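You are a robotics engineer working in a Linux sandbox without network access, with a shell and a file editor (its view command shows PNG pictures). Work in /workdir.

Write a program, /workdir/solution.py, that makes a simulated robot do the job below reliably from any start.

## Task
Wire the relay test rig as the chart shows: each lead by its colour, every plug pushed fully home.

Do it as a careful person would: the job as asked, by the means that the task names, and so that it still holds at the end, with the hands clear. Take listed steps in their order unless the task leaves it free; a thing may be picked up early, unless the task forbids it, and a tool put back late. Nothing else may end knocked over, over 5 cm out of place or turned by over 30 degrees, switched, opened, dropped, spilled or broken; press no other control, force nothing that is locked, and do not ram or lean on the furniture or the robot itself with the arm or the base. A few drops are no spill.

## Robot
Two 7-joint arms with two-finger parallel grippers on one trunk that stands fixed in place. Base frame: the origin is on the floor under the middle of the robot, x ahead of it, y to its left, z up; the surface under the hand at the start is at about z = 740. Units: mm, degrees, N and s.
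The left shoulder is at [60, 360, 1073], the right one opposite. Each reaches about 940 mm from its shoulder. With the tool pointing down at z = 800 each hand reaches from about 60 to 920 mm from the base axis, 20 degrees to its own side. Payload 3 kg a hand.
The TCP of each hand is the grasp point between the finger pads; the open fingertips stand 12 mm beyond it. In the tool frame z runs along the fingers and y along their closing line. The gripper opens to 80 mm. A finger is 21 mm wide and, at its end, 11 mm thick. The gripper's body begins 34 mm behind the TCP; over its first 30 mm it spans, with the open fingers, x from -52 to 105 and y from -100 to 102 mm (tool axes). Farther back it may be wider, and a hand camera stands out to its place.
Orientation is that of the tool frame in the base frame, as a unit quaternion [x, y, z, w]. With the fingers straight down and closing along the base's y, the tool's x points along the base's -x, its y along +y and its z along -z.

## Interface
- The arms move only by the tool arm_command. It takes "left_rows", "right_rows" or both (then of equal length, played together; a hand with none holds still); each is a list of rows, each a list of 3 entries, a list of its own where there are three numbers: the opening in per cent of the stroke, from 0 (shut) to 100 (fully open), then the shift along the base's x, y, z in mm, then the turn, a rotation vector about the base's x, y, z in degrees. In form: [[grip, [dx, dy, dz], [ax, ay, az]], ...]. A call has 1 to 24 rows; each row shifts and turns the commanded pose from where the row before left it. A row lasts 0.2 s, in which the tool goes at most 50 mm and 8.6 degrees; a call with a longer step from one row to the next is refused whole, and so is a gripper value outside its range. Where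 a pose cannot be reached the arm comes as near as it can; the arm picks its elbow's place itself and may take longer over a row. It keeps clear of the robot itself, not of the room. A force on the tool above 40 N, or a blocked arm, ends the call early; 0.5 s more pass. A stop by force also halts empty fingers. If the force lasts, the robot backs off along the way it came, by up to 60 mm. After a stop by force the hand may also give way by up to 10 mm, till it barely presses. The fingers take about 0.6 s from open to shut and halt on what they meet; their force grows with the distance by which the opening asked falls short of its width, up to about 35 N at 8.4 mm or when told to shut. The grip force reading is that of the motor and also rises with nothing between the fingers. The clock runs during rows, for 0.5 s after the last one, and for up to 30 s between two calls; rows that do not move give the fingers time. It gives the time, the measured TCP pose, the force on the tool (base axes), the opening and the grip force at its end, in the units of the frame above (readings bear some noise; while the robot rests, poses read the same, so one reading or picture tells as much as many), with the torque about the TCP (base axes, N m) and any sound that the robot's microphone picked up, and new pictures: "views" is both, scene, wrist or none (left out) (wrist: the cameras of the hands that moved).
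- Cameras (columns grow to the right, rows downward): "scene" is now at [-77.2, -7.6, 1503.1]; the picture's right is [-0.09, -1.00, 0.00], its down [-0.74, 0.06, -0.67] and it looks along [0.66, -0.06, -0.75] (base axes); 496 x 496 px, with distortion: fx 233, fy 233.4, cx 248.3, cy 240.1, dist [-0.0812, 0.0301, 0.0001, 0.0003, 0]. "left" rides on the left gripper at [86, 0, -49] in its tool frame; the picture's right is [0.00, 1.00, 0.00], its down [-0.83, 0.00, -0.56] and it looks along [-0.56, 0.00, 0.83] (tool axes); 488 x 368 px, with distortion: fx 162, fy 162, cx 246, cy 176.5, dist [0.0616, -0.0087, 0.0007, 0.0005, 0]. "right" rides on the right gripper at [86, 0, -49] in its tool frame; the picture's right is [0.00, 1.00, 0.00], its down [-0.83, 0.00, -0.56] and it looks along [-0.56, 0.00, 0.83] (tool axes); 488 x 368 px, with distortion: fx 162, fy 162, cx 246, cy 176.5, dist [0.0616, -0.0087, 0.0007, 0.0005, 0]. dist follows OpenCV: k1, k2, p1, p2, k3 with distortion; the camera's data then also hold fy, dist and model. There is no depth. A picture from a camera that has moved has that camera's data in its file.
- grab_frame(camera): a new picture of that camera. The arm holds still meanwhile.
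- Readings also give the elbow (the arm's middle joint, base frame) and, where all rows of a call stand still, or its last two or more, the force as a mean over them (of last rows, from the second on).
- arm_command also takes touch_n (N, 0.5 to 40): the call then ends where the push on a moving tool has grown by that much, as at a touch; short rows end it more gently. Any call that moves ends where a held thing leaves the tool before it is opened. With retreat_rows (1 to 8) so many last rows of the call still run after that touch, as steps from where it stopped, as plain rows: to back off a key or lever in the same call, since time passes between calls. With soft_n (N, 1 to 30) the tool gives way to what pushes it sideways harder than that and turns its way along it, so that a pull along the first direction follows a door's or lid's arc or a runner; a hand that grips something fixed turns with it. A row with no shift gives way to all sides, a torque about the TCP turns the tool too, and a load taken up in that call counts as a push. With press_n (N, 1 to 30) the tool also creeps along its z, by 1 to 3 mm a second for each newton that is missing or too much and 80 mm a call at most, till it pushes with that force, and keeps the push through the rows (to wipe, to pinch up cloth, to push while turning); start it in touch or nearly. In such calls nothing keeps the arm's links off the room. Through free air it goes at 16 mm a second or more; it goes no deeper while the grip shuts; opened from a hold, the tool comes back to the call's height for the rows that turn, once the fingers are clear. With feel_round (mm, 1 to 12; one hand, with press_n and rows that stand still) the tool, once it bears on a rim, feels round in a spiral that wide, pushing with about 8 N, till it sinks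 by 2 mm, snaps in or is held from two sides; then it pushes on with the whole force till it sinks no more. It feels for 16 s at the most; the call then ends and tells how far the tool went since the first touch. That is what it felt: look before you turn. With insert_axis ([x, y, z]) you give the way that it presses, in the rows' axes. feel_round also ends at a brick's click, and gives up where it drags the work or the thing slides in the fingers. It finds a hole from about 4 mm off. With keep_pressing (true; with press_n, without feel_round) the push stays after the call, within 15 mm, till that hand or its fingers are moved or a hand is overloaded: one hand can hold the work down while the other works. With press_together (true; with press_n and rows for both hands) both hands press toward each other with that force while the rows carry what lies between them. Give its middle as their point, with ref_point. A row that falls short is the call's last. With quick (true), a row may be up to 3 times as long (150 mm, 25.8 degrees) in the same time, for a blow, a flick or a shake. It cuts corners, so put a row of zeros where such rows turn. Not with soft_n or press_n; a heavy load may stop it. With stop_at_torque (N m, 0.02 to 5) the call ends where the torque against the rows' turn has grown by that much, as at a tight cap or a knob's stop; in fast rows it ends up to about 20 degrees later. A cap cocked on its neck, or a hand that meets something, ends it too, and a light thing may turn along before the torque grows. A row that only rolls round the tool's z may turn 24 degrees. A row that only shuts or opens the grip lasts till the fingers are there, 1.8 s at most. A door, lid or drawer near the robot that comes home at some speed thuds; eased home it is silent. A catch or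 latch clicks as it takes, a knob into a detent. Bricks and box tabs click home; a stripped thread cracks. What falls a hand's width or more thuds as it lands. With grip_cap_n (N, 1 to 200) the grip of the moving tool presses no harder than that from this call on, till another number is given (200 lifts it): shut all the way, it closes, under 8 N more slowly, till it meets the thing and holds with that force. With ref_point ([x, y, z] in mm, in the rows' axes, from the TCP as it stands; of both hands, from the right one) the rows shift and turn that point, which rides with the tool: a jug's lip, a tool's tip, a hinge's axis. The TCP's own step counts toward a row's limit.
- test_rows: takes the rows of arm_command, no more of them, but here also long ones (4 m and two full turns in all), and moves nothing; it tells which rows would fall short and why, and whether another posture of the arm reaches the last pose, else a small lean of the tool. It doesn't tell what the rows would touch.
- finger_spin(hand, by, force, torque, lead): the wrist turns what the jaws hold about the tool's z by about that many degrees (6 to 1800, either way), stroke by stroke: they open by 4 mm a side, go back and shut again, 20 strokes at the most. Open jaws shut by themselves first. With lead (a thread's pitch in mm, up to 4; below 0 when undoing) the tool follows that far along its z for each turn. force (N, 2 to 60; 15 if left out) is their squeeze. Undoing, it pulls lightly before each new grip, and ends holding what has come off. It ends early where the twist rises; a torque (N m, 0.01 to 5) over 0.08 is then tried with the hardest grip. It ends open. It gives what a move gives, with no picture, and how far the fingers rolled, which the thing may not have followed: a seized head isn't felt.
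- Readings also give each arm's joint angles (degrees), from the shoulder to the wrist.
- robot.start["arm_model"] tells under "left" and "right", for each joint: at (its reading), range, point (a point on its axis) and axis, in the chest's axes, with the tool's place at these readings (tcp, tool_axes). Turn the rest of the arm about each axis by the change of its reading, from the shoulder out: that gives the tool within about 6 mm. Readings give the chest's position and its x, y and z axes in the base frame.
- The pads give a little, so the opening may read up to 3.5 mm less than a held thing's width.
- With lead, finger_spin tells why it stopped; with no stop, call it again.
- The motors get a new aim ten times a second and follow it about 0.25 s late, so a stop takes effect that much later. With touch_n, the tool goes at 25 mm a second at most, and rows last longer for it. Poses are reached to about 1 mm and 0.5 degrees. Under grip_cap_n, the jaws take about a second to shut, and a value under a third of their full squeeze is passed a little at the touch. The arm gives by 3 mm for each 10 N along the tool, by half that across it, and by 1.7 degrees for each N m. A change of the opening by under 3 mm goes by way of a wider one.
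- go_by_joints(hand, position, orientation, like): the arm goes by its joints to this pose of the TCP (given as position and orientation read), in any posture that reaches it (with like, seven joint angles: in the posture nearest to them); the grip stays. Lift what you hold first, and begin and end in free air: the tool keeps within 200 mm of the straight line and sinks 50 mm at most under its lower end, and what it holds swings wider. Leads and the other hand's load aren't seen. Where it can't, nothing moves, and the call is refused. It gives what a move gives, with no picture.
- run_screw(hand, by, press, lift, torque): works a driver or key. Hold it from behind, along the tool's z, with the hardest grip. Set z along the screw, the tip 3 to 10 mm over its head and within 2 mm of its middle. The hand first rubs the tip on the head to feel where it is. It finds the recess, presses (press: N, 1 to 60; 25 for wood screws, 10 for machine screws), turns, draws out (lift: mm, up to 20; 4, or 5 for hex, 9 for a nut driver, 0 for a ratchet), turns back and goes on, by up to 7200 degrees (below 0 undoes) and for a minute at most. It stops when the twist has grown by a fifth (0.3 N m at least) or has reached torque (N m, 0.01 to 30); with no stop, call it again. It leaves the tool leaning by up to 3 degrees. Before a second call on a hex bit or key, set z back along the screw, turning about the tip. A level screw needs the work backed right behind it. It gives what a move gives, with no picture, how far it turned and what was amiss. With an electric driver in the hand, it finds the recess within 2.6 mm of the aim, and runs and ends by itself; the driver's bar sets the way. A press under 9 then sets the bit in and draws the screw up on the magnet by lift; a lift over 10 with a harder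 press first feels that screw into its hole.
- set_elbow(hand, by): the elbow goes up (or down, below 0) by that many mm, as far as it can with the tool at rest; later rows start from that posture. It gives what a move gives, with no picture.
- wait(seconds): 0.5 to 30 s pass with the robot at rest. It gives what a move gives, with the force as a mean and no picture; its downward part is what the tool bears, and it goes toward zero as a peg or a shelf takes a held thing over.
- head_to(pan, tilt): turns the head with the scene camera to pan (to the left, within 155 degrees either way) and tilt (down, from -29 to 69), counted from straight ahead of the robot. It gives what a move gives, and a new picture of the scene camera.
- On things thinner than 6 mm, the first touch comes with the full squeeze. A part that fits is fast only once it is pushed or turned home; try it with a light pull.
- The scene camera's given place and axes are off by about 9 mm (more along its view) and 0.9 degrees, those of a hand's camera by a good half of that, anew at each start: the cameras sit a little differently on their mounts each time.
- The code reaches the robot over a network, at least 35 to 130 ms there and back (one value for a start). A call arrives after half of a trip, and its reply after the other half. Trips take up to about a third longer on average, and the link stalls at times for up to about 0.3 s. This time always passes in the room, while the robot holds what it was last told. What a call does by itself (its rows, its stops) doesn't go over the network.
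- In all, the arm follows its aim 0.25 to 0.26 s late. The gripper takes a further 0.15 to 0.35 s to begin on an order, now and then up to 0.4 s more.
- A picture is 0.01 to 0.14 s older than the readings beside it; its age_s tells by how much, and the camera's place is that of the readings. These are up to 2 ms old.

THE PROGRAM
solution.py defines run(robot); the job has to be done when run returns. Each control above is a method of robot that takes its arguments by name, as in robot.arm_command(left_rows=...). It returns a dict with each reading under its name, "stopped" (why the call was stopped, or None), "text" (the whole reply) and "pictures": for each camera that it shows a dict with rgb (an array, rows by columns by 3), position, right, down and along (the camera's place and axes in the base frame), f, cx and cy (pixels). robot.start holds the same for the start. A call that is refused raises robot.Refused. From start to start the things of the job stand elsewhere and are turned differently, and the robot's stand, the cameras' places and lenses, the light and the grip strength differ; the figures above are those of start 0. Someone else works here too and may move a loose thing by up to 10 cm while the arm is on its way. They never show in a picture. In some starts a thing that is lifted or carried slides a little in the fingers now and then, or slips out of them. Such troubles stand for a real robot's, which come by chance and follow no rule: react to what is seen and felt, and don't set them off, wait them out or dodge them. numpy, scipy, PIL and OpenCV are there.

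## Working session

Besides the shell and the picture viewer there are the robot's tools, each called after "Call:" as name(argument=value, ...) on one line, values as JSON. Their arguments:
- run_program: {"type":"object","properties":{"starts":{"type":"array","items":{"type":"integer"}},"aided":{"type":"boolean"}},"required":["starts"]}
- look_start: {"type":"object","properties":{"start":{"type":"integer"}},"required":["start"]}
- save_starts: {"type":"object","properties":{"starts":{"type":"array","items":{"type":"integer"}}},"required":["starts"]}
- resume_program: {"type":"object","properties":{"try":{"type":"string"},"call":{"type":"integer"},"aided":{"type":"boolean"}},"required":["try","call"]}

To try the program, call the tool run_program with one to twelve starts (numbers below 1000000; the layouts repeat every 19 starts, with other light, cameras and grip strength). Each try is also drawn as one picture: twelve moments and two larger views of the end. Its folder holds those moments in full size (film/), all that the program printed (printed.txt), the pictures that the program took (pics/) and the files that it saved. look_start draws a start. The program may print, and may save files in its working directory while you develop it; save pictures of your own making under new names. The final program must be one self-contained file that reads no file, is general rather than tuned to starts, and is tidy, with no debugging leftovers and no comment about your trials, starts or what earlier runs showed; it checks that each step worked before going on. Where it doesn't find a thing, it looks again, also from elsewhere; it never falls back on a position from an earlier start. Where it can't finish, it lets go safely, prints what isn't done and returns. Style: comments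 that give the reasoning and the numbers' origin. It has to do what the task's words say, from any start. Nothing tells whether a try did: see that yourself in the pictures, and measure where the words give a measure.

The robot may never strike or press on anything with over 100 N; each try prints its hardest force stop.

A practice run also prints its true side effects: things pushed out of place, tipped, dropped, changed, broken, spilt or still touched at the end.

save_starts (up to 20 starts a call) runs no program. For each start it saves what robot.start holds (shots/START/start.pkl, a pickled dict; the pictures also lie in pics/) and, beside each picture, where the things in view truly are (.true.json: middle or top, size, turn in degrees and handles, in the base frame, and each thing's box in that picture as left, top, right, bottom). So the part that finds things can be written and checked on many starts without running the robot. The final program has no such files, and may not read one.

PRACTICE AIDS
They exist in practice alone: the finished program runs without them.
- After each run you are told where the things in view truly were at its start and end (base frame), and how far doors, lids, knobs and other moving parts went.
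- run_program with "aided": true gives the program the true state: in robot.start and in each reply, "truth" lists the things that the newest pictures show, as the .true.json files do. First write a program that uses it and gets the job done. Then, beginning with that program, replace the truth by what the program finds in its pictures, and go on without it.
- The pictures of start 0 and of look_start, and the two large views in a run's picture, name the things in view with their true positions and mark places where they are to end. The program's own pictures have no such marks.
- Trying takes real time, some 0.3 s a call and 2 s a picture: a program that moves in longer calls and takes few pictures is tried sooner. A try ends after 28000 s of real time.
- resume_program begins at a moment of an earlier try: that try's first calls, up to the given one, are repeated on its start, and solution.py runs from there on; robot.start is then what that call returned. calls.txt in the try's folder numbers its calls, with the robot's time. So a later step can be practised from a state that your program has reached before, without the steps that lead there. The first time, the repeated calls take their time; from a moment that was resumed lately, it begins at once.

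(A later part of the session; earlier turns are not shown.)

Call:
run_program(starts=[0,1,4,7,9,13,14,15,17,18], aided=true)

```text
start 0: the program crashed; ended at 0 s after 1 calls; force stops 0; side effects: none; picture: runs/007_start0/film.png
truly, at the start (base frame, mm): red test lead middle [428.0, 120.0, 744.0]; red banana plug middle [442.0, 355.0, 746.0], turned -1.0 degrees; red banana plug middle [369.0, -106.0, 746.0], turned -29.0 degrees; blue test lead middle [420.0, 104.0, 743.0]; blue banana plug middle [389.0, 334.0, 746.0], turned 8.0 degrees; blue banana plug middle [411.0, -130.0, 746.0], turned 175.0 degrees; green test lead middle [440.0, -40.0, 742.0]; green banana plug middle [456.0, 196.0, 746.0], turned -159.0 degrees; green banana plug middle [423.0, -277.0, 746.0], turned 144.0 degrees; yellow test lead middle [490.0, 22.0, 742.0]; yellow banana plug middle [490.0, 259.0, 746.0], turned -153.0 degrees; yellow banana plug middle [489.0, -215.0, 746.0], turned 130.0 degrees; black test lead middle [522.0, 90.0, 742.0]; black banana plug middle [521.0, 327.0, 746.0], turned -20.0 degrees; black banana plug middle [524.0, -147.0, 746.0], turned 13.0 degrees; bench supply middle [673.0, 270.0, 802.0], turned -92.0 degrees
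truly, at the end (base frame, mm): red test lead middle [428.0, 120.0, 744.0]; red banana plug middle [442.0, 355.0, 746.0], turned -1.0 degrees; red banana plug middle [369.0, -106.0, 746.0], turned -29.0 degrees; blue test lead middle [420.0, 104.0, 743.0]; blue banana plug middle [389.0, 334.0, 746.0], turned 8.0 degrees; blue banana plug middle [411.0, -130.0, 746.0], turned 175.0 degrees; green test lead middle [440.0, -40.0, 742.0]; green banana plug middle [456.0, 196.0, 746.0], turned -159.0 degrees; green banana plug middle [423.0, -277.0, 746.0], turned 144.0 degrees; yellow test lead middle [490.0, 22.0, 742.0]; yellow banana plug middle [490.0, 259.0, 746.0], turned -153.0 degrees; yellow banana plug middle [489.0, -215.0, 746.0], turned 130.0 degrees; black test lead middle [522.0, 90.0, 742.0]; black banana plug middle [521.0, 327.0, 746.0], turned -20.0 degrees; black banana plug middle [524.0, -147.0, 746.0], turned 13.0 degrees; bench supply middle [673.0, 270.0, 802.0], turned -92.0 degrees
626 24
Traceback (most recent call last):
  File "solution.py", line 76, in run
    x.gbj('left',*park['left'],[-20,-10,0,140,-70,50,-30])
    ~~~~~^^^^^^^^^^^^^^^^^^^^^^^^^^^^^^^^^^^^^^^^^^^^^^^^^
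  File "solution.py", line 71, in gbj
    r=s.take(s.r.go_by_joints(hand=h,position=list(map(float,p)),orientation=Rot.from_matrix(R).as_quat().tolist(),like=like)); s.cmd[h]=(np.array(p,float),R)
             ~~~~~~~~~~~~~~~~^^^^^^^^^^^^^^^^^^^^^^^^^^^^^^^^^^^^^^^^^^^^^^^^^^^^^^^^^^^^^^^^^^^^^^^^^^^^^^^^^^^^^^^^^^^^^^^^
Refused: it found no way there; nothing moved

start 1: the program crashed; ended at 0 s after 1 calls; force stops 0; side effects: none; picture: runs/007_start1/film.png
truly, at the start (base frame, mm): red test lead middle [437.0, -70.0, 743.0]; red banana plug middle [443.0, 167.0, 746.0], turned 100.0 degrees; red banana plug middle [443.0, -307.0, 746.0], turned 172.0 degrees; blue test lead middle [426.0, 30.0, 742.0]; blue banana plug middle [391.0, 263.0, 746.0], turned 17.0 degrees; blue banana plug middle [463.0, -205.0, 746.0], turned 28.0 degrees; green test lead middle [540.0, -118.0, 743.0]; green banana plug middle [488.0, 111.0, 746.0], turned 131.0 degrees; green banana plug middle [558.0, -352.0, 746.0], turned -121.0 degrees; yellow test lead middle [522.0, 5.0, 742.0]; yellow banana plug middle [522.0, 241.0, 746.0], turned 151.0 degrees; yellow banana plug middle [521.0, -232.0, 746.0], turned -142.0 degrees; black test lead middle [577.0, 68.0, 742.0]; black banana plug middle [582.0, 305.0, 746.0], turned -22.0 degrees; black banana plug middle [574.0, -169.0, 746.0], turned 12.0 degrees; milliohm meter middle [734.0, -259.0, 802.0], turned -92.0 degrees
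truly, at the end (base frame, mm): red test lead middle [437.0, -70.0, 743.0]; red banana plug middle [443.0, 167.0, 746.0], turned 100.0 degrees; red banana plug middle [443.0, -307.0, 746.0], turned 172.0 degrees; blue test lead middle [426.0, 30.0, 742.0]; blue banana plug middle [391.0, 263.0, 746.0], turned 17.0 degrees; blue banana plug middle [463.0, -205.0, 746.0], turned 28.0 degrees; green test lead middle [540.0, -118.0, 743.0]; green banana plug middle [488.0, 111.0, 746.0], turned 131.0 degrees; green banana plug middle [558.0, -352.0, 746.0], turned -121.0 degrees; yellow test lead middle [522.0, 5.0, 742.0]; yellow banana plug middle [522.0, 241.0, 746.0], turned 151.0 degrees; yellow banana plug middle [521.0, -232.0, 746.0], turned -142.0 degrees; black test lead middle [577.0, 68.0, 742.0]; black banana plug middle [582.0, 305.0, 746.0], turned -22.0 degrees; black banana plug middle [574.0, -169.0, 746.0], turned 12.0 degrees; milliohm meter middle [734.0, -259.0, 802.0], turned -92.0 degrees
674 -12
Traceback (most recent call last):
  File "solution.py", line 76, in run
    x.gbj('left',*park['left'],[-20,-10,0,140,-70,50,-30])
    ~~~~~^^^^^^^^^^^^^^^^^^^^^^^^^^^^^^^^^^^^^^^^^^^^^^^^^
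  File "solution.py", line 71, in gbj
    r=s.take(s.r.go_by_joints(hand=h,position=list(map(float,p)),orientation=Rot.from_matrix(R).as_quat().tolist(),like=like)); s.cmd[h]=(np.array(p,float),R)
             ~~~~~~~~~~~~~~~~^^^^^^^^^^^^^^^^^^^^^^^^^^^^^^^^^^^^^^^^^^^^^^^^^^^^^^^^^^^^^^^^^^^^^^^^^^^^^^^^^^^^^^^^^^^^^^^^
Refused: it found no way there; nothing moved

start 4: the program crashed; ended at 0 s after 1 calls; force stops 0; side effects: none; picture: runs/007_start4/film.png
truly, at the start (base frame, mm): red test lead middle [385.0, -9.0, 742.0]; red banana plug middle [370.0, 228.0, 746.0], turned -149.0 degrees; red banana plug middle [399.0, -245.0, 746.0], turned 90.0 degrees; blue test lead middle [457.0, 139.0, 744.0]; blue banana plug middle [500.0, 371.0, 746.0], turned -15.0 degrees; blue banana plug middle [381.0, -85.0, 746.0], turned -113.0 degrees; green test lead middle [459.0, -52.0, 742.0]; green banana plug middle [417.0, 181.0, 746.0], turned 3.0 degrees; green banana plug middle [503.0, -282.0, 746.0], turned -8.0 degrees; yellow test lead middle [449.0, 51.0, 744.0]; yellow banana plug middle [450.0, 287.0, 746.0], turned -14.0 degrees; yellow banana plug middle [444.0, -186.0, 746.0], turned -91.0 degrees; black test lead middle [533.0, 94.0, 742.0]; black banana plug middle [550.0, 330.0, 746.0], turned -25.0 degrees; black banana plug middle [518.0, -143.0, 746.0], turned 9.0 degrees; milliohm meter middle [665.0, -200.0, 802.0], turned -85.0 degrees
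truly, at the end (base frame, mm): red test lead middle [385.0, -9.0, 742.0]; red banana plug middle [370.0, 228.0, 746.0], turned -149.0 degrees; red banana plug middle [399.0, -245.0, 746.0], turned 90.0 degrees; blue test lead middle [457.0, 139.0, 744.0]; blue banana plug middle [500.0, 371.0, 746.0], turned -15.0 degrees; blue banana plug middle [381.0, -85.0, 746.0], turned -113.0 degrees; green test lead middle [459.0, -52.0, 742.0]; green banana plug middle [417.0, 181.0, 746.0], turned 3.0 degrees; green banana plug middle [503.0, -282.0, 746.0], turned -8.0 degrees; yellow test lead middle [449.0, 51.0, 744.0]; yellow banana plug middle [450.0, 287.0, 746.0], turned -14.0 degrees; yellow banana plug middle [444.0, -186.0, 746.0], turned -91.0 degrees; black test lead middle [533.0, 94.0, 742.0]; black banana plug middle [550.0, 330.0, 746.0], turned -25.0 degrees; black banana plug middle [518.0, -143.0, 746.0], turned 9.0 degrees; milliohm meter middle [665.0, -200.0, 802.0], turned -85.0 degrees
570 40
Traceback (most recent call last):
  File "solution.py", line 76, in run
    x.gbj('left',*park['left'],[-20,-10,0,140,-70,50,-30])
    ~~~~~^^^^^^^^^^^^^^^^^^^^^^^^^^^^^^^^^^^^^^^^^^^^^^^^^
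  File "solution.py", line 71, in gbj
    r=s.take(s.r.go_by_joints(hand=h,position=list(map(float,p)),orientation=Rot.from_matrix(R).as_quat().tolist(),like=like)); s.cmd[h]=(np.array(p,float),R)
             ~~~~~~~~~~~~~~~~^^^^^^^^^^^^^^^^^^^^^^^^^^^^^^^^^^^^^^^^^^^^^^^^^^^^^^^^^^^^^^^^^^^^^^^^^^^^^^^^^^^^^^^^^^^^^^^^
Refused: it found no way there; nothing moved

start 7: the program crashed; ended at 0 s after 1 calls; force stops 0; side effects: none; picture: runs/007_start7/film.png
truly, at the start (base frame, mm): red test lead middle [345.0, -87.0, 742.0]; red banana plug middle [347.0, 150.0, 746.0], turned -155.0 degrees; red banana plug middle [344.0, -324.0, 746.0], turned 33.0 degrees; blue test lead middle [405.0, -53.0, 742.0]; blue banana plug middle [432.0, 182.0, 746.0], turned -37.0 degrees; blue banana plug middle [383.0, -289.0, 746.0], turned 36.0 degrees; green test lead middle [453.0, -220.0, 743.0]; green banana plug middle [477.0, 14.0, 749.0], turned -18.0 degrees; green banana plug middle [469.0, -456.0, 746.0], turned 10.0 degrees; yellow test lead middle [499.0, -143.0, 743.0]; yellow banana plug middle [458.0, 89.0, 746.0], turned -168.0 degrees; yellow banana plug middle [561.0, -371.0, 746.0], turned 180.0 degrees; black test lead middle [492.0, -57.0, 742.0]; black banana plug middle [472.0, 179.0, 746.0], turned 14.0 degrees; black banana plug middle [515.0, -293.0, 746.0], turned 12.0 degrees; bench supply middle [688.0, 115.0, 802.0], turned -80.0 degrees
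truly, at the end (base frame, mm): red test lead middle [345.0, -87.0, 742.0]; red banana plug middle [347.0, 150.0, 746.0], turned -155.0 degrees; red banana plug middle [344.0, -324.0, 746.0], turned 33.0 degrees; blue test lead middle [405.0, -53.0, 742.0]; blue banana plug middle [432.0, 182.0, 746.0], turned -37.0 degrees; blue banana plug middle [383.0, -289.0, 746.0], turned 36.0 degrees; green test lead middle [453.0, -220.0, 743.0]; green banana plug middle [477.0, 14.0, 749.0], turned -18.0 degrees; green banana plug middle [469.0, -456.0, 746.0], turned 10.0 degrees; yellow test lead middle [499.0, -143.0, 743.0]; yellow banana plug middle [458.0, 89.0, 746.0], turned -168.0 degrees; yellow banana plug middle [561.0, -371.0, 746.0], turned 180.0 degrees; black test lead middle [492.0, -57.0, 742.0]; black banana plug middle [472.0, 179.0, 746.0], turned 14.0 degrees; black banana plug middle [515.0, -293.0, 746.0], turned 12.0 degrees; bench supply middle [688.0, 115.0, 802.0], turned -80.0 degrees
622 -108
Traceback (most recent call last):
  File "solution.py", line 76, in run
    x.gbj('left',*park['left'],[-20,-10,0,140,-70,50,-30])
    ~~~~~^^^^^^^^^^^^^^^^^^^^^^^^^^^^^^^^^^^^^^^^^^^^^^^^^
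  File "solution.py", line 71, in gbj
    r=s.take(s.r.go_by_joints(hand=h,position=list(map(float,p)),orientation=Rot.from_matrix(R).as_quat().tolist(),like=like)); s.cmd[h]=(np.array(p,float),R)
             ~~~~~~~~~~~~~~~~^^^^^^^^^^^^^^^^^^^^^^^^^^^^^^^^^^^^^^^^^^^^^^^^^^^^^^^^^^^^^^^^^^^^^^^^^^^^^^^^^^^^^^^^^^^^^^^^
Refused: it found no way there; nothing moved

start 9: the program crashed; ended at 0 s after 1 calls; force stops 0; side effects: none; picture: runs/007_start9/film.png
truly, at the start (base frame, mm): red test lead middle [284.0, -67.0, 742.0]; red banana plug middle [289.0, 170.0, 746.0], turned -156.0 degrees; red banana plug middle [278.0, -304.0, 746.0], turned 32.0 degrees; blue test lead middle [337.0, -68.0, 742.0]; blue banana plug middle [356.0, 168.0, 746.0], turned -17.0 degrees; blue banana plug middle [319.0, -304.0, 746.0], turned 28.0 degrees; green test lead middle [444.0, -104.0, 742.0]; green banana plug middle [447.0, 133.0, 746.0], turned -106.0 degrees; green banana plug middle [436.0, -341.0, 746.0], turned 121.0 degrees; yellow test lead middle [404.0, 71.0, 742.0]; yellow banana plug middle [382.0, 307.0, 746.0], turned -148.0 degrees; yellow banana plug middle [425.0, -165.0, 746.0], turned 135.0 degrees; black test lead middle [467.0, 23.0, 742.0]; black banana plug middle [461.0, 260.0, 746.0], turned -19.0 degrees; black banana plug middle [474.0, -214.0, 746.0], turned 25.0 degrees; bench supply middle [614.0, 204.0, 802.0], turned -87.0 degrees
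truly, at the end (base frame, mm): red test lead middle [284.0, -67.0, 742.0]; red banana plug middle [289.0, 170.0, 746.0], turned -156.0 degrees; red banana plug middle [278.0, -304.0, 746.0], turned 32.0 degrees; blue test lead middle [337.0, -68.0, 742.0]; blue banana plug middle [356.0, 168.0, 746.0], turned -17.0 degrees; blue banana plug middle [319.0, -304.0, 746.0], turned 28.0 degrees; green test lead middle [444.0, -104.0, 742.0]; green banana plug middle [447.0, 133.0, 746.0], turned -106.0 degrees; green banana plug middle [436.0, -341.0, 746.0], turned 121.0 degrees; yellow test lead middle [404.0, 71.0, 742.0]; yellow banana plug middle [382.0, 307.0, 746.0], turned -148.0 degrees; yellow banana plug middle [425.0, -165.0, 746.0], turned 135.0 degrees; black test lead middle [467.0, 23.0, 742.0]; black banana plug middle [461.0, 260.0, 746.0], turned -19.0 degrees; black banana plug middle [474.0, -214.0, 746.0], turned 25.0 degrees; bench supply middle [614.0, 204.0, 802.0], turned -87.0 degrees
510 -24
Traceback (most recent call last):
  File "solution.py", line 76, in run
    x.gbj('left',*park['left'],[-20,-10,0,140,-70,50,-30])
    ~~~~~^^^^^^^^^^^^^^^^^^^^^^^^^^^^^^^^^^^^^^^^^^^^^^^^^
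  File "solution.py", line 71, in gbj
    r=s.take(s.r.go_by_joints(hand=h,position=list(map(float,p)),orientation=Rot.from_matrix(R).as_quat().tolist(),like=like)); s.cmd[h]=(np.array(p,float),R)
             ~~~~~~~~~~~~~~~~^^^^^^^^^^^^^^^^^^^^^^^^^^^^^^^^^^^^^^^^^^^^^^^^^^^^^^^^^^^^^^^^^^^^^^^^^^^^^^^^^^^^^^^^^^^^^^^^
Refused: it found no way there; nothing moved

start 13: the program crashed; ended at 0 s after 1 calls; force stops 0; side effects: none; picture: runs/007_start13/film.png
truly, at the start (base frame, mm): red test lead middle [496.0, 14.0, 742.0]; red banana plug middle [484.0, 251.0, 746.0], turned -152.0 degrees; red banana plug middle [508.0, -223.0, 746.0], turned 36.0 degrees; blue test lead middle [589.0, 123.0, 742.0]; blue banana plug middle [639.0, 355.0, 746.0], turned -18.0 degrees; blue banana plug middle [541.0, -109.0, 746.0], turned 10.0 degrees; green test lead middle [596.0, -78.0, 742.0]; green banana plug middle [610.0, 159.0, 746.0], turned -14.0 degrees; green banana plug middle [580.0, -314.0, 746.0], turned 136.0 degrees; yellow test lead middle [621.0, 0.0, 742.0]; yellow banana plug middle [616.0, 237.0, 746.0], turned -144.0 degrees; yellow banana plug middle [627.0, -237.0, 746.0], turned 111.0 degrees; black test lead middle [683.0, 29.0, 742.0]; black banana plug middle [668.0, 265.0, 746.0], turned -17.0 degrees; black banana plug middle [702.0, -207.0, 746.0], turned 17.0 degrees; bench supply middle [810.0, 212.0, 802.0], turned -85.0 degrees
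truly, at the end (base frame, mm): red test lead middle [496.0, 14.0, 742.0]; red banana plug middle [484.0, 251.0, 746.0], turned -152.0 degrees; red banana plug middle [508.0, -223.0, 746.0], turned 36.0 degrees; blue test lead middle [589.0, 123.0, 742.0]; blue banana plug middle [639.0, 355.0, 746.0], turned -18.0 degrees; blue banana plug middle [541.0, -109.0, 746.0], turned 10.0 degrees; green test lead middle [596.0, -78.0, 742.0]; green banana plug middle [610.0, 159.0, 746.0], turned -14.0 degrees; green banana plug middle [580.0, -314.0, 746.0], turned 136.0 degrees; yellow test lead middle [621.0, 0.0, 742.0]; yellow banana plug middle [616.0, 237.0, 746.0], turned -144.0 degrees; yellow banana plug middle [627.0, -237.0, 746.0], turned 111.0 degrees; black test lead middle [683.0, 29.0, 742.0]; black banana plug middle [668.0, 265.0, 746.0], turned -17.0 degrees; black banana plug middle [702.0, -207.0, 746.0], turned 17.0 degrees; bench supply middle [810.0, 212.0, 802.0], turned -85.0 degrees
730 4
Traceback (most recent call last):
  File "solution.py", line 76, in run
    x.gbj('left',*park['left'],[-20,-10,0,140,-70,50,-30])
    ~~~~~^^^^^^^^^^^^^^^^^^^^^^^^^^^^^^^^^^^^^^^^^^^^^^^^^
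  File "solution.py", line 71, in gbj
    r=s.take(s.r.go_by_joints(hand=h,position=list(map(float,p)),orientation=Rot.from_matrix(R).as_quat().tolist(),like=like)); s.cmd[h]=(np.array(p,float),R)
             ~~~~~~~~~~~~~~~~^^^^^^^^^^^^^^^^^^^^^^^^^^^^^^^^^^^^^^^^^^^^^^^^^^^^^^^^^^^^^^^^^^^^^^^^^^^^^^^^^^^^^^^^^^^^^^^^
Refused: it found no way there; nothing moved

start 14: the program crashed; ended at 0 s after 1 calls; force stops 0; side effects: none; picture: runs/007_start14/film.png
truly, at the start (base frame, mm): red test lead middle [578.0, -70.0, 743.0]; red banana plug middle [539.0, 159.0, 747.0], turned 117.0 degrees; red banana plug middle [578.0, -306.0, 746.0], turned 13.0 degrees; blue test lead middle [586.0, 155.0, 743.0]; blue banana plug middle [588.0, 390.0, 746.0], turned -151.0 degrees; blue banana plug middle [646.0, -65.0, 747.0], turned -56.0 degrees; green test lead middle [619.0, -9.0, 742.0]; green banana plug middle [628.0, 229.0, 746.0], turned -159.0 degrees; green banana plug middle [609.0, -245.0, 746.0], turned 133.0 degrees; yellow test lead middle [660.0, -9.0, 742.0]; yellow banana plug middle [673.0, 227.0, 746.0], turned -154.0 degrees; yellow banana plug middle [647.0, -246.0, 746.0], turned 104.0 degrees; black test lead middle [729.0, 69.0, 742.0]; black banana plug middle [723.0, 306.0, 746.0], turned -19.0 degrees; black banana plug middle [737.0, -167.0, 746.0], turned 15.0 degrees; milliohm meter middle [890.0, -221.0, 802.0], turned -90.0 degrees
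truly, at the end (base frame, mm): red test lead middle [578.0, -70.0, 743.0]; red banana plug middle [539.0, 159.0, 747.0], turned 117.0 degrees; red banana plug middle [578.0, -306.0, 746.0], turned 13.0 degrees; blue test lead middle [586.0, 155.0, 743.0]; blue banana plug middle [588.0, 390.0, 746.0], turned -151.0 degrees; blue banana plug middle [646.0, -65.0, 747.0], turned -56.0 degrees; green test lead middle [619.0, -9.0, 742.0]; green banana plug middle [628.0, 229.0, 746.0], turned -159.0 degrees; green banana plug middle [609.0, -245.0, 746.0], turned 133.0 degrees; yellow test lead middle [660.0, -9.0, 742.0]; yellow banana plug middle [673.0, 227.0, 746.0], turned -154.0 degrees; yellow banana plug middle [647.0, -246.0, 746.0], turned 104.0 degrees; black test lead middle [729.0, 69.0, 742.0]; black banana plug middle [723.0, 306.0, 746.0], turned -19.0 degrees; black banana plug middle [737.0, -167.0, 746.0], turned 15.0 degrees; milliohm meter middle [890.0, -221.0, 802.0], turned -90.0 degrees
770 24
Traceback (most recent call last):
  File "solution.py", line 76, in run
    x.gbj('left',*park['left'],[-20,-10,0,140,-70,50,-30])
    ~~~~~^^^^^^^^^^^^^^^^^^^^^^^^^^^^^^^^^^^^^^^^^^^^^^^^^
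  File "solution.py", line 71, in gbj
    r=s.take(s.r.go_by_joints(hand=h,position=list(map(float,p)),orientation=Rot.from_matrix(R).as_quat().tolist(),like=like)); s.cmd[h]=(np.array(p,float),R)
             ~~~~~~~~~~~~~~~~^^^^^^^^^^^^^^^^^^^^^^^^^^^^^^^^^^^^^^^^^^^^^^^^^^^^^^^^^^^^^^^^^^^^^^^^^^^^^^^^^^^^^^^^^^^^^^^^
Refused: it found no way there; nothing moved

start 15: the program crashed; ended at 0 s after 1 calls; force stops 0; side effects: none; picture: runs/007_start15/film.png
truly, at the start (base frame, mm): red test lead middle [380.0, -49.0, 742.0]; red banana plug middle [362.0, 187.0, 746.0], turned -108.0 degrees; red banana plug middle [393.0, -286.0, 746.0], turned 57.0 degrees; blue test lead middle [423.0, 119.0, 742.0]; blue banana plug middle [442.0, 352.0, 746.0], turned 2.0 degrees; blue banana plug middle [399.0, -113.0, 746.0], turned -175.0 degrees; green test lead middle [427.0, -42.0, 743.0]; green banana plug middle [379.0, 190.0, 746.0], turned 123.0 degrees; green banana plug middle [449.0, -277.0, 746.0], turned -173.0 degrees; yellow test lead middle [473.0, 28.0, 742.0]; yellow banana plug middle [453.0, 264.0, 746.0], turned -151.0 degrees; yellow banana plug middle [493.0, -208.0, 746.0], turned 140.0 degrees; black test lead middle [517.0, -33.0, 742.0]; black banana plug middle [508.0, 204.0, 746.0], turned -17.0 degrees; black banana plug middle [527.0, -270.0, 746.0], turned 15.0 degrees; milliohm meter middle [684.0, -226.0, 802.0], turned -104.0 degrees
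truly, at the end (base frame, mm): red test lead middle [380.0, -49.0, 742.0]; red banana plug middle [362.0, 187.0, 746.0], turned -108.0 degrees; red banana plug middle [393.0, -286.0, 746.0], turned 57.0 degrees; blue test lead middle [423.0, 119.0, 742.0]; blue banana plug middle [442.0, 352.0, 746.0], turned 2.0 degrees; blue banana plug middle [399.0, -113.0, 746.0], turned -175.0 degrees; green test lead middle [427.0, -42.0, 743.0]; green banana plug middle [379.0, 190.0, 746.0], turned 123.0 degrees; green banana plug middle [449.0, -277.0, 746.0], turned -173.0 degrees; yellow test lead middle [473.0, 28.0, 742.0]; yellow banana plug middle [453.0, 264.0, 746.0], turned -151.0 degrees; yellow banana plug middle [493.0, -208.0, 746.0], turned 140.0 degrees; black test lead middle [517.0, -33.0, 742.0]; black banana plug middle [508.0, 204.0, 746.0], turned -17.0 degrees; black banana plug middle [527.0, -270.0, 746.0], turned 15.0 degrees; milliohm meter middle [684.0, -226.0, 802.0], turned -104.0 degrees
594 40
Traceback (most recent call last):
  File "solution.py", line 76, in run
    x.gbj('left',*park['left'],[-20,-10,0,140,-70,50,-30])
    ~~~~~^^^^^^^^^^^^^^^^^^^^^^^^^^^^^^^^^^^^^^^^^^^^^^^^^
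  File "solution.py", line 71, in gbj
    r=s.take(s.r.go_by_joints(hand=h,position=list(map(float,p)),orientation=Rot.from_matrix(R).as_quat().tolist(),like=like)); s.cmd[h]=(np.array(p,float),R)
             ~~~~~~~~~~~~~~~~^^^^^^^^^^^^^^^^^^^^^^^^^^^^^^^^^^^^^^^^^^^^^^^^^^^^^^^^^^^^^^^^^^^^^^^^^^^^^^^^^^^^^^^^^^^^^^^^
Refused: it found no way there; nothing moved

start 17: the program crashed; ended at 0 s after 1 calls; force stops 0; side effects: none; picture: runs/007_start17/film.png
truly, at the start (base frame, mm): red test lead middle [327.0, -231.0, 742.0]; red banana plug middle [293.0, 4.0, 746.0], turned 173.0 degrees; red banana plug middle [362.0, -465.0, 746.0], turned -8.0 degrees; blue test lead middle [339.0, -6.0, 742.0]; blue banana plug middle [338.0, 230.0, 746.0], turned -18.0 degrees; blue banana plug middle [369.0, -240.0, 746.0], turned 106.0 degrees; green test lead middle [440.0, -34.0, 744.0]; green banana plug middle [495.0, 196.0, 746.0], turned -3.0 degrees; green banana plug middle [398.0, -265.0, 746.0], turned -154.0 degrees; yellow test lead middle [400.0, -48.0, 742.0]; yellow banana plug middle [374.0, 183.0, 746.0], turned 142.0 degrees; yellow banana plug middle [465.0, -274.0, 746.0], turned 83.0 degrees; black test lead middle [458.0, -129.0, 742.0]; black banana plug middle [408.0, 102.0, 746.0], turned 37.0 degrees; black banana plug middle [511.0, -359.0, 746.0], turned 5.0 degrees; bench supply middle [654.0, 100.0, 802.0], turned -90.0 degrees
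truly, at the end (base frame, mm): red test lead middle [327.0, -231.0, 742.0]; red banana plug middle [293.0, 4.0, 746.0], turned 173.0 degrees; red banana plug middle [362.0, -465.0, 746.0], turned -8.0 degrees; blue test lead middle [339.0, -6.0, 742.0]; blue banana plug middle [338.0, 230.0, 746.0], turned -18.0 degrees; blue banana plug middle [369.0, -240.0, 746.0], turned 106.0 degrees; green test lead middle [440.0, -34.0, 744.0]; green banana plug middle [495.0, 196.0, 746.0], turned -3.0 degrees; green banana plug middle [398.0, -265.0, 746.0], turned -154.0 degrees; yellow test lead middle [400.0, -48.0, 742.0]; yellow banana plug middle [374.0, 183.0, 746.0], turned 142.0 degrees; yellow banana plug middle [465.0, -274.0, 746.0], turned 83.0 degrees; black test lead middle [458.0, -129.0, 742.0]; black banana plug middle [408.0, 102.0, 746.0], turned 37.0 degrees; black banana plug middle [511.0, -359.0, 746.0], turned 5.0 degrees; bench supply middle [654.0, 100.0, 802.0], turned -90.0 degrees
502 -116
Traceback (most recent call last):
  File "solution.py", line 76, in run
    x.gbj('left',*park['left'],[-20,-10,0,140,-70,50,-30])
    ~~~~~^^^^^^^^^^^^^^^^^^^^^^^^^^^^^^^^^^^^^^^^^^^^^^^^^
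  File "solution.py", line 71, in gbj
    r=s.take(s.r.go_by_joints(hand=h,position=list(map(float,p)),orientation=Rot.from_matrix(R).as_quat().tolist(),like=like)); s.cmd[h]=(np.array(p,float),R)
             ~~~~~~~~~~~~~~~~^^^^^^^^^^^^^^^^^^^^^^^^^^^^^^^^^^^^^^^^^^^^^^^^^^^^^^^^^^^^^^^^^^^^^^^^^^^^^^^^^^^^^^^^^^^^^^^^
Refused: it found no way there; nothing moved

start 18: the program crashed; ended at 0 s after 1 calls; force stops 0; side effects: none; picture: runs/007_start18/film.png
truly, at the start (base frame, mm): red test lead middle [366.0, 44.0, 742.0]; red banana plug middle [364.0, 281.0, 746.0], turned -155.0 degrees; red banana plug middle [367.0, -193.0, 746.0], turned 37.0 degrees; blue test lead middle [466.0, 168.0, 742.0]; blue banana plug middle [470.0, 405.0, 746.0], turned -13.0 degrees; blue banana plug middle [464.0, -69.0, 746.0], turned 15.0 degrees; green test lead middle [417.0, -52.0, 742.0]; green banana plug middle [459.0, 182.0, 746.0], turned -162.0 degrees; green banana plug middle [374.0, -284.0, 746.0], turned 138.0 degrees; yellow test lead middle [518.0, 157.0, 745.0]; yellow banana plug middle [550.0, 391.0, 746.0], turned -28.0 degrees; yellow banana plug middle [459.0, -71.0, 759.0], turned 9.0 degrees; black test lead middle [502.0, 49.0, 742.0]; black banana plug middle [486.0, 286.0, 746.0], turned -26.0 degrees; black banana plug middle [519.0, -187.0, 746.0], turned 25.0 degrees; bench supply middle [673.0, 256.0, 802.0], turned -93.0 degrees
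truly, at the end (base frame, mm): red test lead middle [366.0, 44.0, 742.0]; red banana plug middle [364.0, 281.0, 746.0], turned -155.0 degrees; red banana plug middle [367.0, -193.0, 746.0], turned 37.0 degrees; blue test lead middle [466.0, 168.0, 742.0]; blue banana plug middle [470.0, 405.0, 746.0], turned -13.0 degrees; blue banana plug middle [464.0, -69.0, 746.0], turned 15.0 degrees; green test lead middle [417.0, -52.0, 742.0]; green banana plug middle [459.0, 182.0, 746.0], turned -162.0 degrees; green banana plug middle [374.0, -284.0, 746.0], turned 138.0 degrees; yellow test lead middle [518.0, 157.0, 745.0]; yellow banana plug middle [550.0, 391.0, 746.0], turned -28.0 degrees; yellow banana plug middle [459.0, -71.0, 759.0], turned 9.0 degrees; black test lead middle [502.0, 49.0, 742.0]; black banana plug middle [486.0, 286.0, 746.0], turned -26.0 degrees; black banana plug middle [519.0, -187.0, 746.0], turned 25.0 degrees; bench supply middle [673.0, 256.0, 802.0], turned -93.0 degrees
570 36
Traceback (most recent call last):
  File "solution.py", line 76, in run
    x.gbj('left',*park['left'],[-20,-10,0,140,-70,50,-30])
    ~~~~~^^^^^^^^^^^^^^^^^^^^^^^^^^^^^^^^^^^^^^^^^^^^^^^^^
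  File "solution.py", line 71, in gbj
    r=s.take(s.r.go_by_joints(hand=h,position=list(map(float,p)),orientation=Rot.from_matrix(R).as_quat().tolist(),like=like)); s.cmd[h]=(np.array(p,float),R)
             ~~~~~~~~~~~~~~~~^^^^^^^^^^^^^^^^^^^^^^^^^^^^^^^^^^^^^^^^^^^^^^^^^^^^^^^^^^^^^^^^^^^^^^^^^^^^^^^^^^^^^^^^^^^^^^^^
Refused: it found no way there; nothing moved
```

```bash
cd /workdir && ls -la . dev runs | head -100 && cat dev/explib.py dev/cam.py dev/kin.py
```

```text
.:
total 40
drwxr-xr-x  8 agent agent 4096 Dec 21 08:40 .
drwxr-xr-x 22 root  root  4096 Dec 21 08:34 ..
drwxr-xr-x  2 agent agent 4096 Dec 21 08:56 dev
drwxr-xr-x  2 agent agent 4096 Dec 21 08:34 pics
drwxr-xr-x 17 agent agent 4096 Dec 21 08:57 runs
drwxr-xr-x 21 agent agent 4096 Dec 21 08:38 shots
-rw-r--r--  1 agent agent 5323 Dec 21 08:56 solution.py
drwxr-xr-x  3 agent agent 4096 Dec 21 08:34 start0
drwxr-xr-x  2 agent agent 4096 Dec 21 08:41 tmp

dev:
total 52
drwxr-xr-x 2 agent agent 4096 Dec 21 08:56 .
drwxr-xr-x 8 agent agent 4096 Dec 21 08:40 ..
-rw-r--r-- 1 agent agent 1212 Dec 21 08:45 cam.py
-rw-r--r-- 1 agent agent 1277 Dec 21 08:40 e1.py
-rw-r--r-- 1 agent agent 1445 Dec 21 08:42 e2.py
-rw-r--r-- 1 agent agent 2142 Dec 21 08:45 e3.py
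-rw-r--r-- 1 agent agent 2630 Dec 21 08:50 e4.py
-rw-r--r-- 1 agent agent 3030 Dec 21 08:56 e5.py
-rw-r--r-- 1 agent agent 2293 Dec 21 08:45 explib.py
-rw-r--r-- 1 agent agent 3046 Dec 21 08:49 kin.py
-rw-r--r-- 1 agent agent  599 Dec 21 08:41 mont.py
-rw-r--r-- 1 agent agent  896 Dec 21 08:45 t1.py
-rw-r--r-- 1 agent agent  969 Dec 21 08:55 t2.py

runs:
total 68
drwxr-xr-x 17 agent agent 4096 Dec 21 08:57 .
drwxr-xr-x  8 agent agent 4096 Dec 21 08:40 ..
drwxr-xr-x  3 agent agent 4096 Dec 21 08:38 002_start1
drwxr-xr-x  4 agent agent 4096 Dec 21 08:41 003_start0
drwxr-xr-x  4 agent agent 4096 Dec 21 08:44 004_start0
drwxr-xr-x  4 agent agent 4096 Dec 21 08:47 005_start0
drwxr-xr-x  4 agent agent 4096 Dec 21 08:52 006_start0
drwxr-xr-x  4 agent agent 4096 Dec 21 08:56 007_start0
drwxr-xr-x  4 agent agent 4096 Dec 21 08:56 007_start1
drwxr-xr-x  4 agent agent 4096 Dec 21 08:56 007_start13
drwxr-xr-x  4 agent agent 4096 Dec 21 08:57 007_start14
drwxr-xr-x  4 agent agent 4096 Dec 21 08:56 007_start15
drwxr-xr-x  4 agent agent 4096 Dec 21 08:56 007_start17
drwxr-xr-x  4 agent agent 4096 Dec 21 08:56 007_start18
drwxr-xr-x  4 agent agent 4096 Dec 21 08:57 007_start4
drwxr-xr-x  4 agent agent 4096 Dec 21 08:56 007_start7
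drwxr-xr-x  4 agent agent 4096 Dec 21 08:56 007_start9
import numpy as np, time, pickle, json
from scipy.spatial.transform import Rotation as Rot

def tool_R(heading, lean):
    """heading: direction (deg) the camera looks along on the table; lean: fingers tipped that way from straight down"""
    R0 = np.diag([-1., 1., -1.])
    return (Rot.from_euler('z', heading, degrees=True) * Rot.from_euler('y', -lean, degrees=True)).as_matrix() @ R0

class X:
    def __init__(s, robot):
        s.r = robot; s.last = robot.start; s.grip = {'left': 100, 'right': 100}; s.log=[]
    def pose(s, h):
        return np.array(s.last[h + '_position'], float), Rot.from_quat(s.last[h + '_orientation']).as_matrix()
    def take(s, rep):
        if 'left_position' in rep: s.last = rep
        s.log.append(rep)
        return rep
    def steps(s, h, p, R, mm=45, deg=8):
        p0, R0 = s.pose(h)
        d = np.array(p, float) - p0 if p is not None else np.zeros(3)
        w = Rot.from_matrix(R @ R0.T).as_rotvec(degrees=True) if R is not None else np.zeros(3)
        n = int(max(1, np.ceil(np.linalg.norm(d) / mm), np.ceil(np.linalg.norm(w) / deg)))
        return d, w, n
    def move(s, h, p=None, R=None, grip=None, mm=45, deg=8, still=0, **kw):
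        if grip is not None: s.grip[h] = grip
        d, w, n = s.steps(h, p, R, mm, deg)
        rows = [[s.grip[h], (d / n).tolist(), (w / n).tolist()]] * n + [[s.grip[h], [0,0,0],[0,0,0]]]*still
        while rows:
            k = dict(kw)
            if len(rows) > 24: k.pop('views', None)
            rep = s.take(s.r.arm_command(**{h + '_rows': rows[:24]}, **k)); rows = rows[24:]
            if rep['stopped']: print('STOPPED', rep['stopped']); break
        return rep
    def save(s, name='log.pkl'):
        pickle.dump(s.log, open(name, 'wb'))

def show(r, h, tag=''):
    print(tag, 't', r['time'], r[h+'_position'], 'F', r[h+'_force'], 'T', r[h+'_torque'], 'w', r[h+'_grip_width'], r[h+'_finger_force'], 'q', np.round(r[h+'_joint angles']).astype(int).tolist(), '|', r['stopped'], [ (k,v) for k,v in r.items() if k not in ('text','pictures','truth','stopped','time') and not k.startswith(('left','right','chest','head'))])
def plugs(r, col):
    return [t for t in r.get('truth', []) if t['name'].startswith(col)]
def hv(h): return np.array([np.cos(np.radians(h)), np.sin(np.radians(h)), 0])
import numpy as np, cv2, json, pickle
def K(p): return np.array([[p['f'],0,p['cx']],[0,p.get('fy',p['f']),p['cy']],[0,0,1.]])
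def Rm(p): return np.array([p['right'],p['down'],p['along']],float)
def proj(p,X):
    X=np.atleast_2d(np.array(X,float)); c=(X-np.array(p['position']))@Rm(p).T
    return cv2.projectPoints(c,np.zeros(3),np.zeros(3),K(p),np.array(p['dist'],float))[0].reshape(-1,2)
def rays(p,uv):
    n=cv2.undistortPointsIter(np.array(uv,float).reshape(-1,1,2),K(p),np.array(p['dist'],float),None,None,(3,50,1e-9)).reshape(-1,2)
    d=np.c_[n,np.ones(len(n))]@Rm(p); return d/np.linalg.norm(d,axis=1)[:,None]
def tri(obs):
    A=np.zeros((3,3));b=np.zeros(3)
    for p,uv in obs:
        d=rays(p,[uv])[0];M=np.eye(3)-np.outer(d,d);A+=M;b+=M@np.array(p['position'])
    return np.linalg.solve(A,b)
def load(path):
    p=json.load(open(path.replace('.png','.json'))); p['rgb']=cv2.imread(path)[:,:,::-1].copy(); return p
def ortho(p,O,U,V,w,h,res):
    u,v=np.meshgrid(np.arange(w)*res,np.arange(h)*res)
    X=np.array(O)+u[...,None]*np.array(U)+v[...,None]*np.array(V)
    uv=proj(p,X.reshape(-1,3)).reshape(h,w,2).astype(np.float32)
    return cv2.remap(p['rgb'],uv[...,0],uv[...,1],cv2.INTER_CUBIC)
import numpy as np, pickle
from scipy.spatial.transform import Rotation as Rot
from explib import tool_R, hv
def skew(a): return np.array([[0,-a[2],a[1]],[a[2],0,-a[0]],[-a[1],a[0],0]])
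class Kin:
    def __init__(s, m, chest=(0,0,1073.)):
        s.q0=np.radians(m['at']); s.lim=np.radians(m['range']); s.pt=np.array(m['point'])+chest
        s.ax=np.array(m['axis']); s.ax/=np.linalg.norm(s.ax,axis=1)[:,None]
        s.tcp=np.array(m['tcp'])+chest; s.R=np.array(m['tool_axes']).T
        s.K=np.array([skew(a) for a in s.ax]); s.K2=s.K@s.K
    def fk(s,q):
        # q: (N,7)
        N=len(q); R=np.tile(np.eye(3),(N,1,1)); t=np.zeros((N,3)); P=np.zeros((N,7,3)); A=np.zeros((N,7,3))
        d=q-s.q0
        for i in range(7):
            P[:,i]=R@s.pt[i]+t; A[:,i]=R@s.ax[i]
            Ri=np.eye(3)+np.sin(d[:,i])[:,None,None]*s.K[i]+(1-np.cos(d[:,i]))[:,None,None]*s.K2[i]
            R=R@Ri; t=P[:,i]-R@s.pt[i]
        return R@s.tcp+t, R@s.R, P, A
    def jac(s,q):
        p,R,P,A=s.fk(q)
        J=np.concatenate([np.cross(A,p[:,None]-P)/300,A],2).transpose(0,2,1)
        return p,R,J,P
    def ik(s,q,p,R,it=40,margin=np.radians(3)):
        q=q.copy()
        for _ in range(it):
            p1,R1,J,P=s.jac(q)
            e=np.c_[(p-p1)/300,Rot.from_matrix(R@R1.transpose(0,2,1)).as_rotvec()]
            dq=(J.transpose(0,2,1)@np.linalg.solve(J@J.transpose(0,2,1)+1e-3*np.eye(6),e[...,None]))[...,0]
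            dq*=np.minimum(1,0.4/(np.abs(dq).max(1)+1e-9))[:,None]
            q=np.clip(q+dq,s.lim[:,0]+margin,s.lim[:,1]-margin)
        return q,np.linalg.norm(e,axis=1)<3e-3,np.linalg.svd(J,compute_uv=False)[:,-1],P
if __name__=='__main__':
    st=pickle.load(open('../shots/0/start.pkl','rb'))
    k={h:Kin(st['arm_model'][h]) for h in ('left','right')}
    log=pickle.load(open('../runs/005_start0/log.pkl','rb'))
    for r in log[::4]:
        for h in k:
            p,R,J,P=k[h].jac(np.radians([r[h+'_joint angles']])); print(h,(p[0]-r[h+'_position']).round(1),(P[0,3]-r[h+'_elbow']).round(1),np.linalg.svd(J[0])[1][-1].round(3),end=' ')
        print()
    rng=np.random.default_rng(0)
    def best(h,p,R):
        K=k[h]; q=rng.uniform(K.lim[:,0],K.lim[:,1],(200,7)); q[:,0]*=.6;q[:,2]*=.6;q[:,1]*=.6; q[:,3]=2
        q,ok,sv,P=K.ik(q,np.array(p,float),R)
        mg=np.degrees(np.minimum(q-K.lim[:,0],K.lim[:,1]-q).min(1))
        ok&=(P[:,3,2]>1150)
        if not ok.any(): return '--'
        sc=np.where(ok,np.minimum(mg/30,1)+np.minimum(sv/0.3,1)+(P[:,3,2]-1150)/500,-1); i=sc.argmax()
        return '%s m%.0f sv%.2f el%s'%(np.degrees(q[i]).round().astype(int).tolist(),mg[i],sv[i],P[i,3].round().astype(int).tolist())
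    for x in (490,620,770):
        for y in (330,130,0,-130):
            print(x,y,'back',best('left',[x,y,800],tool_R(0,33)),'  fwd',best('left',[x,y,800],tool_R(180,-42)))
    for hd in (90,-90,180):
      for x in (300,500,700):
        for y in (330,100,-130,-300):
            print(hd,x,y,'back',best('left',[x,y,756],tool_R(hd,33)),'  fwd',best('left',[x,y,756],tool_R(hd+180,-42)))
```

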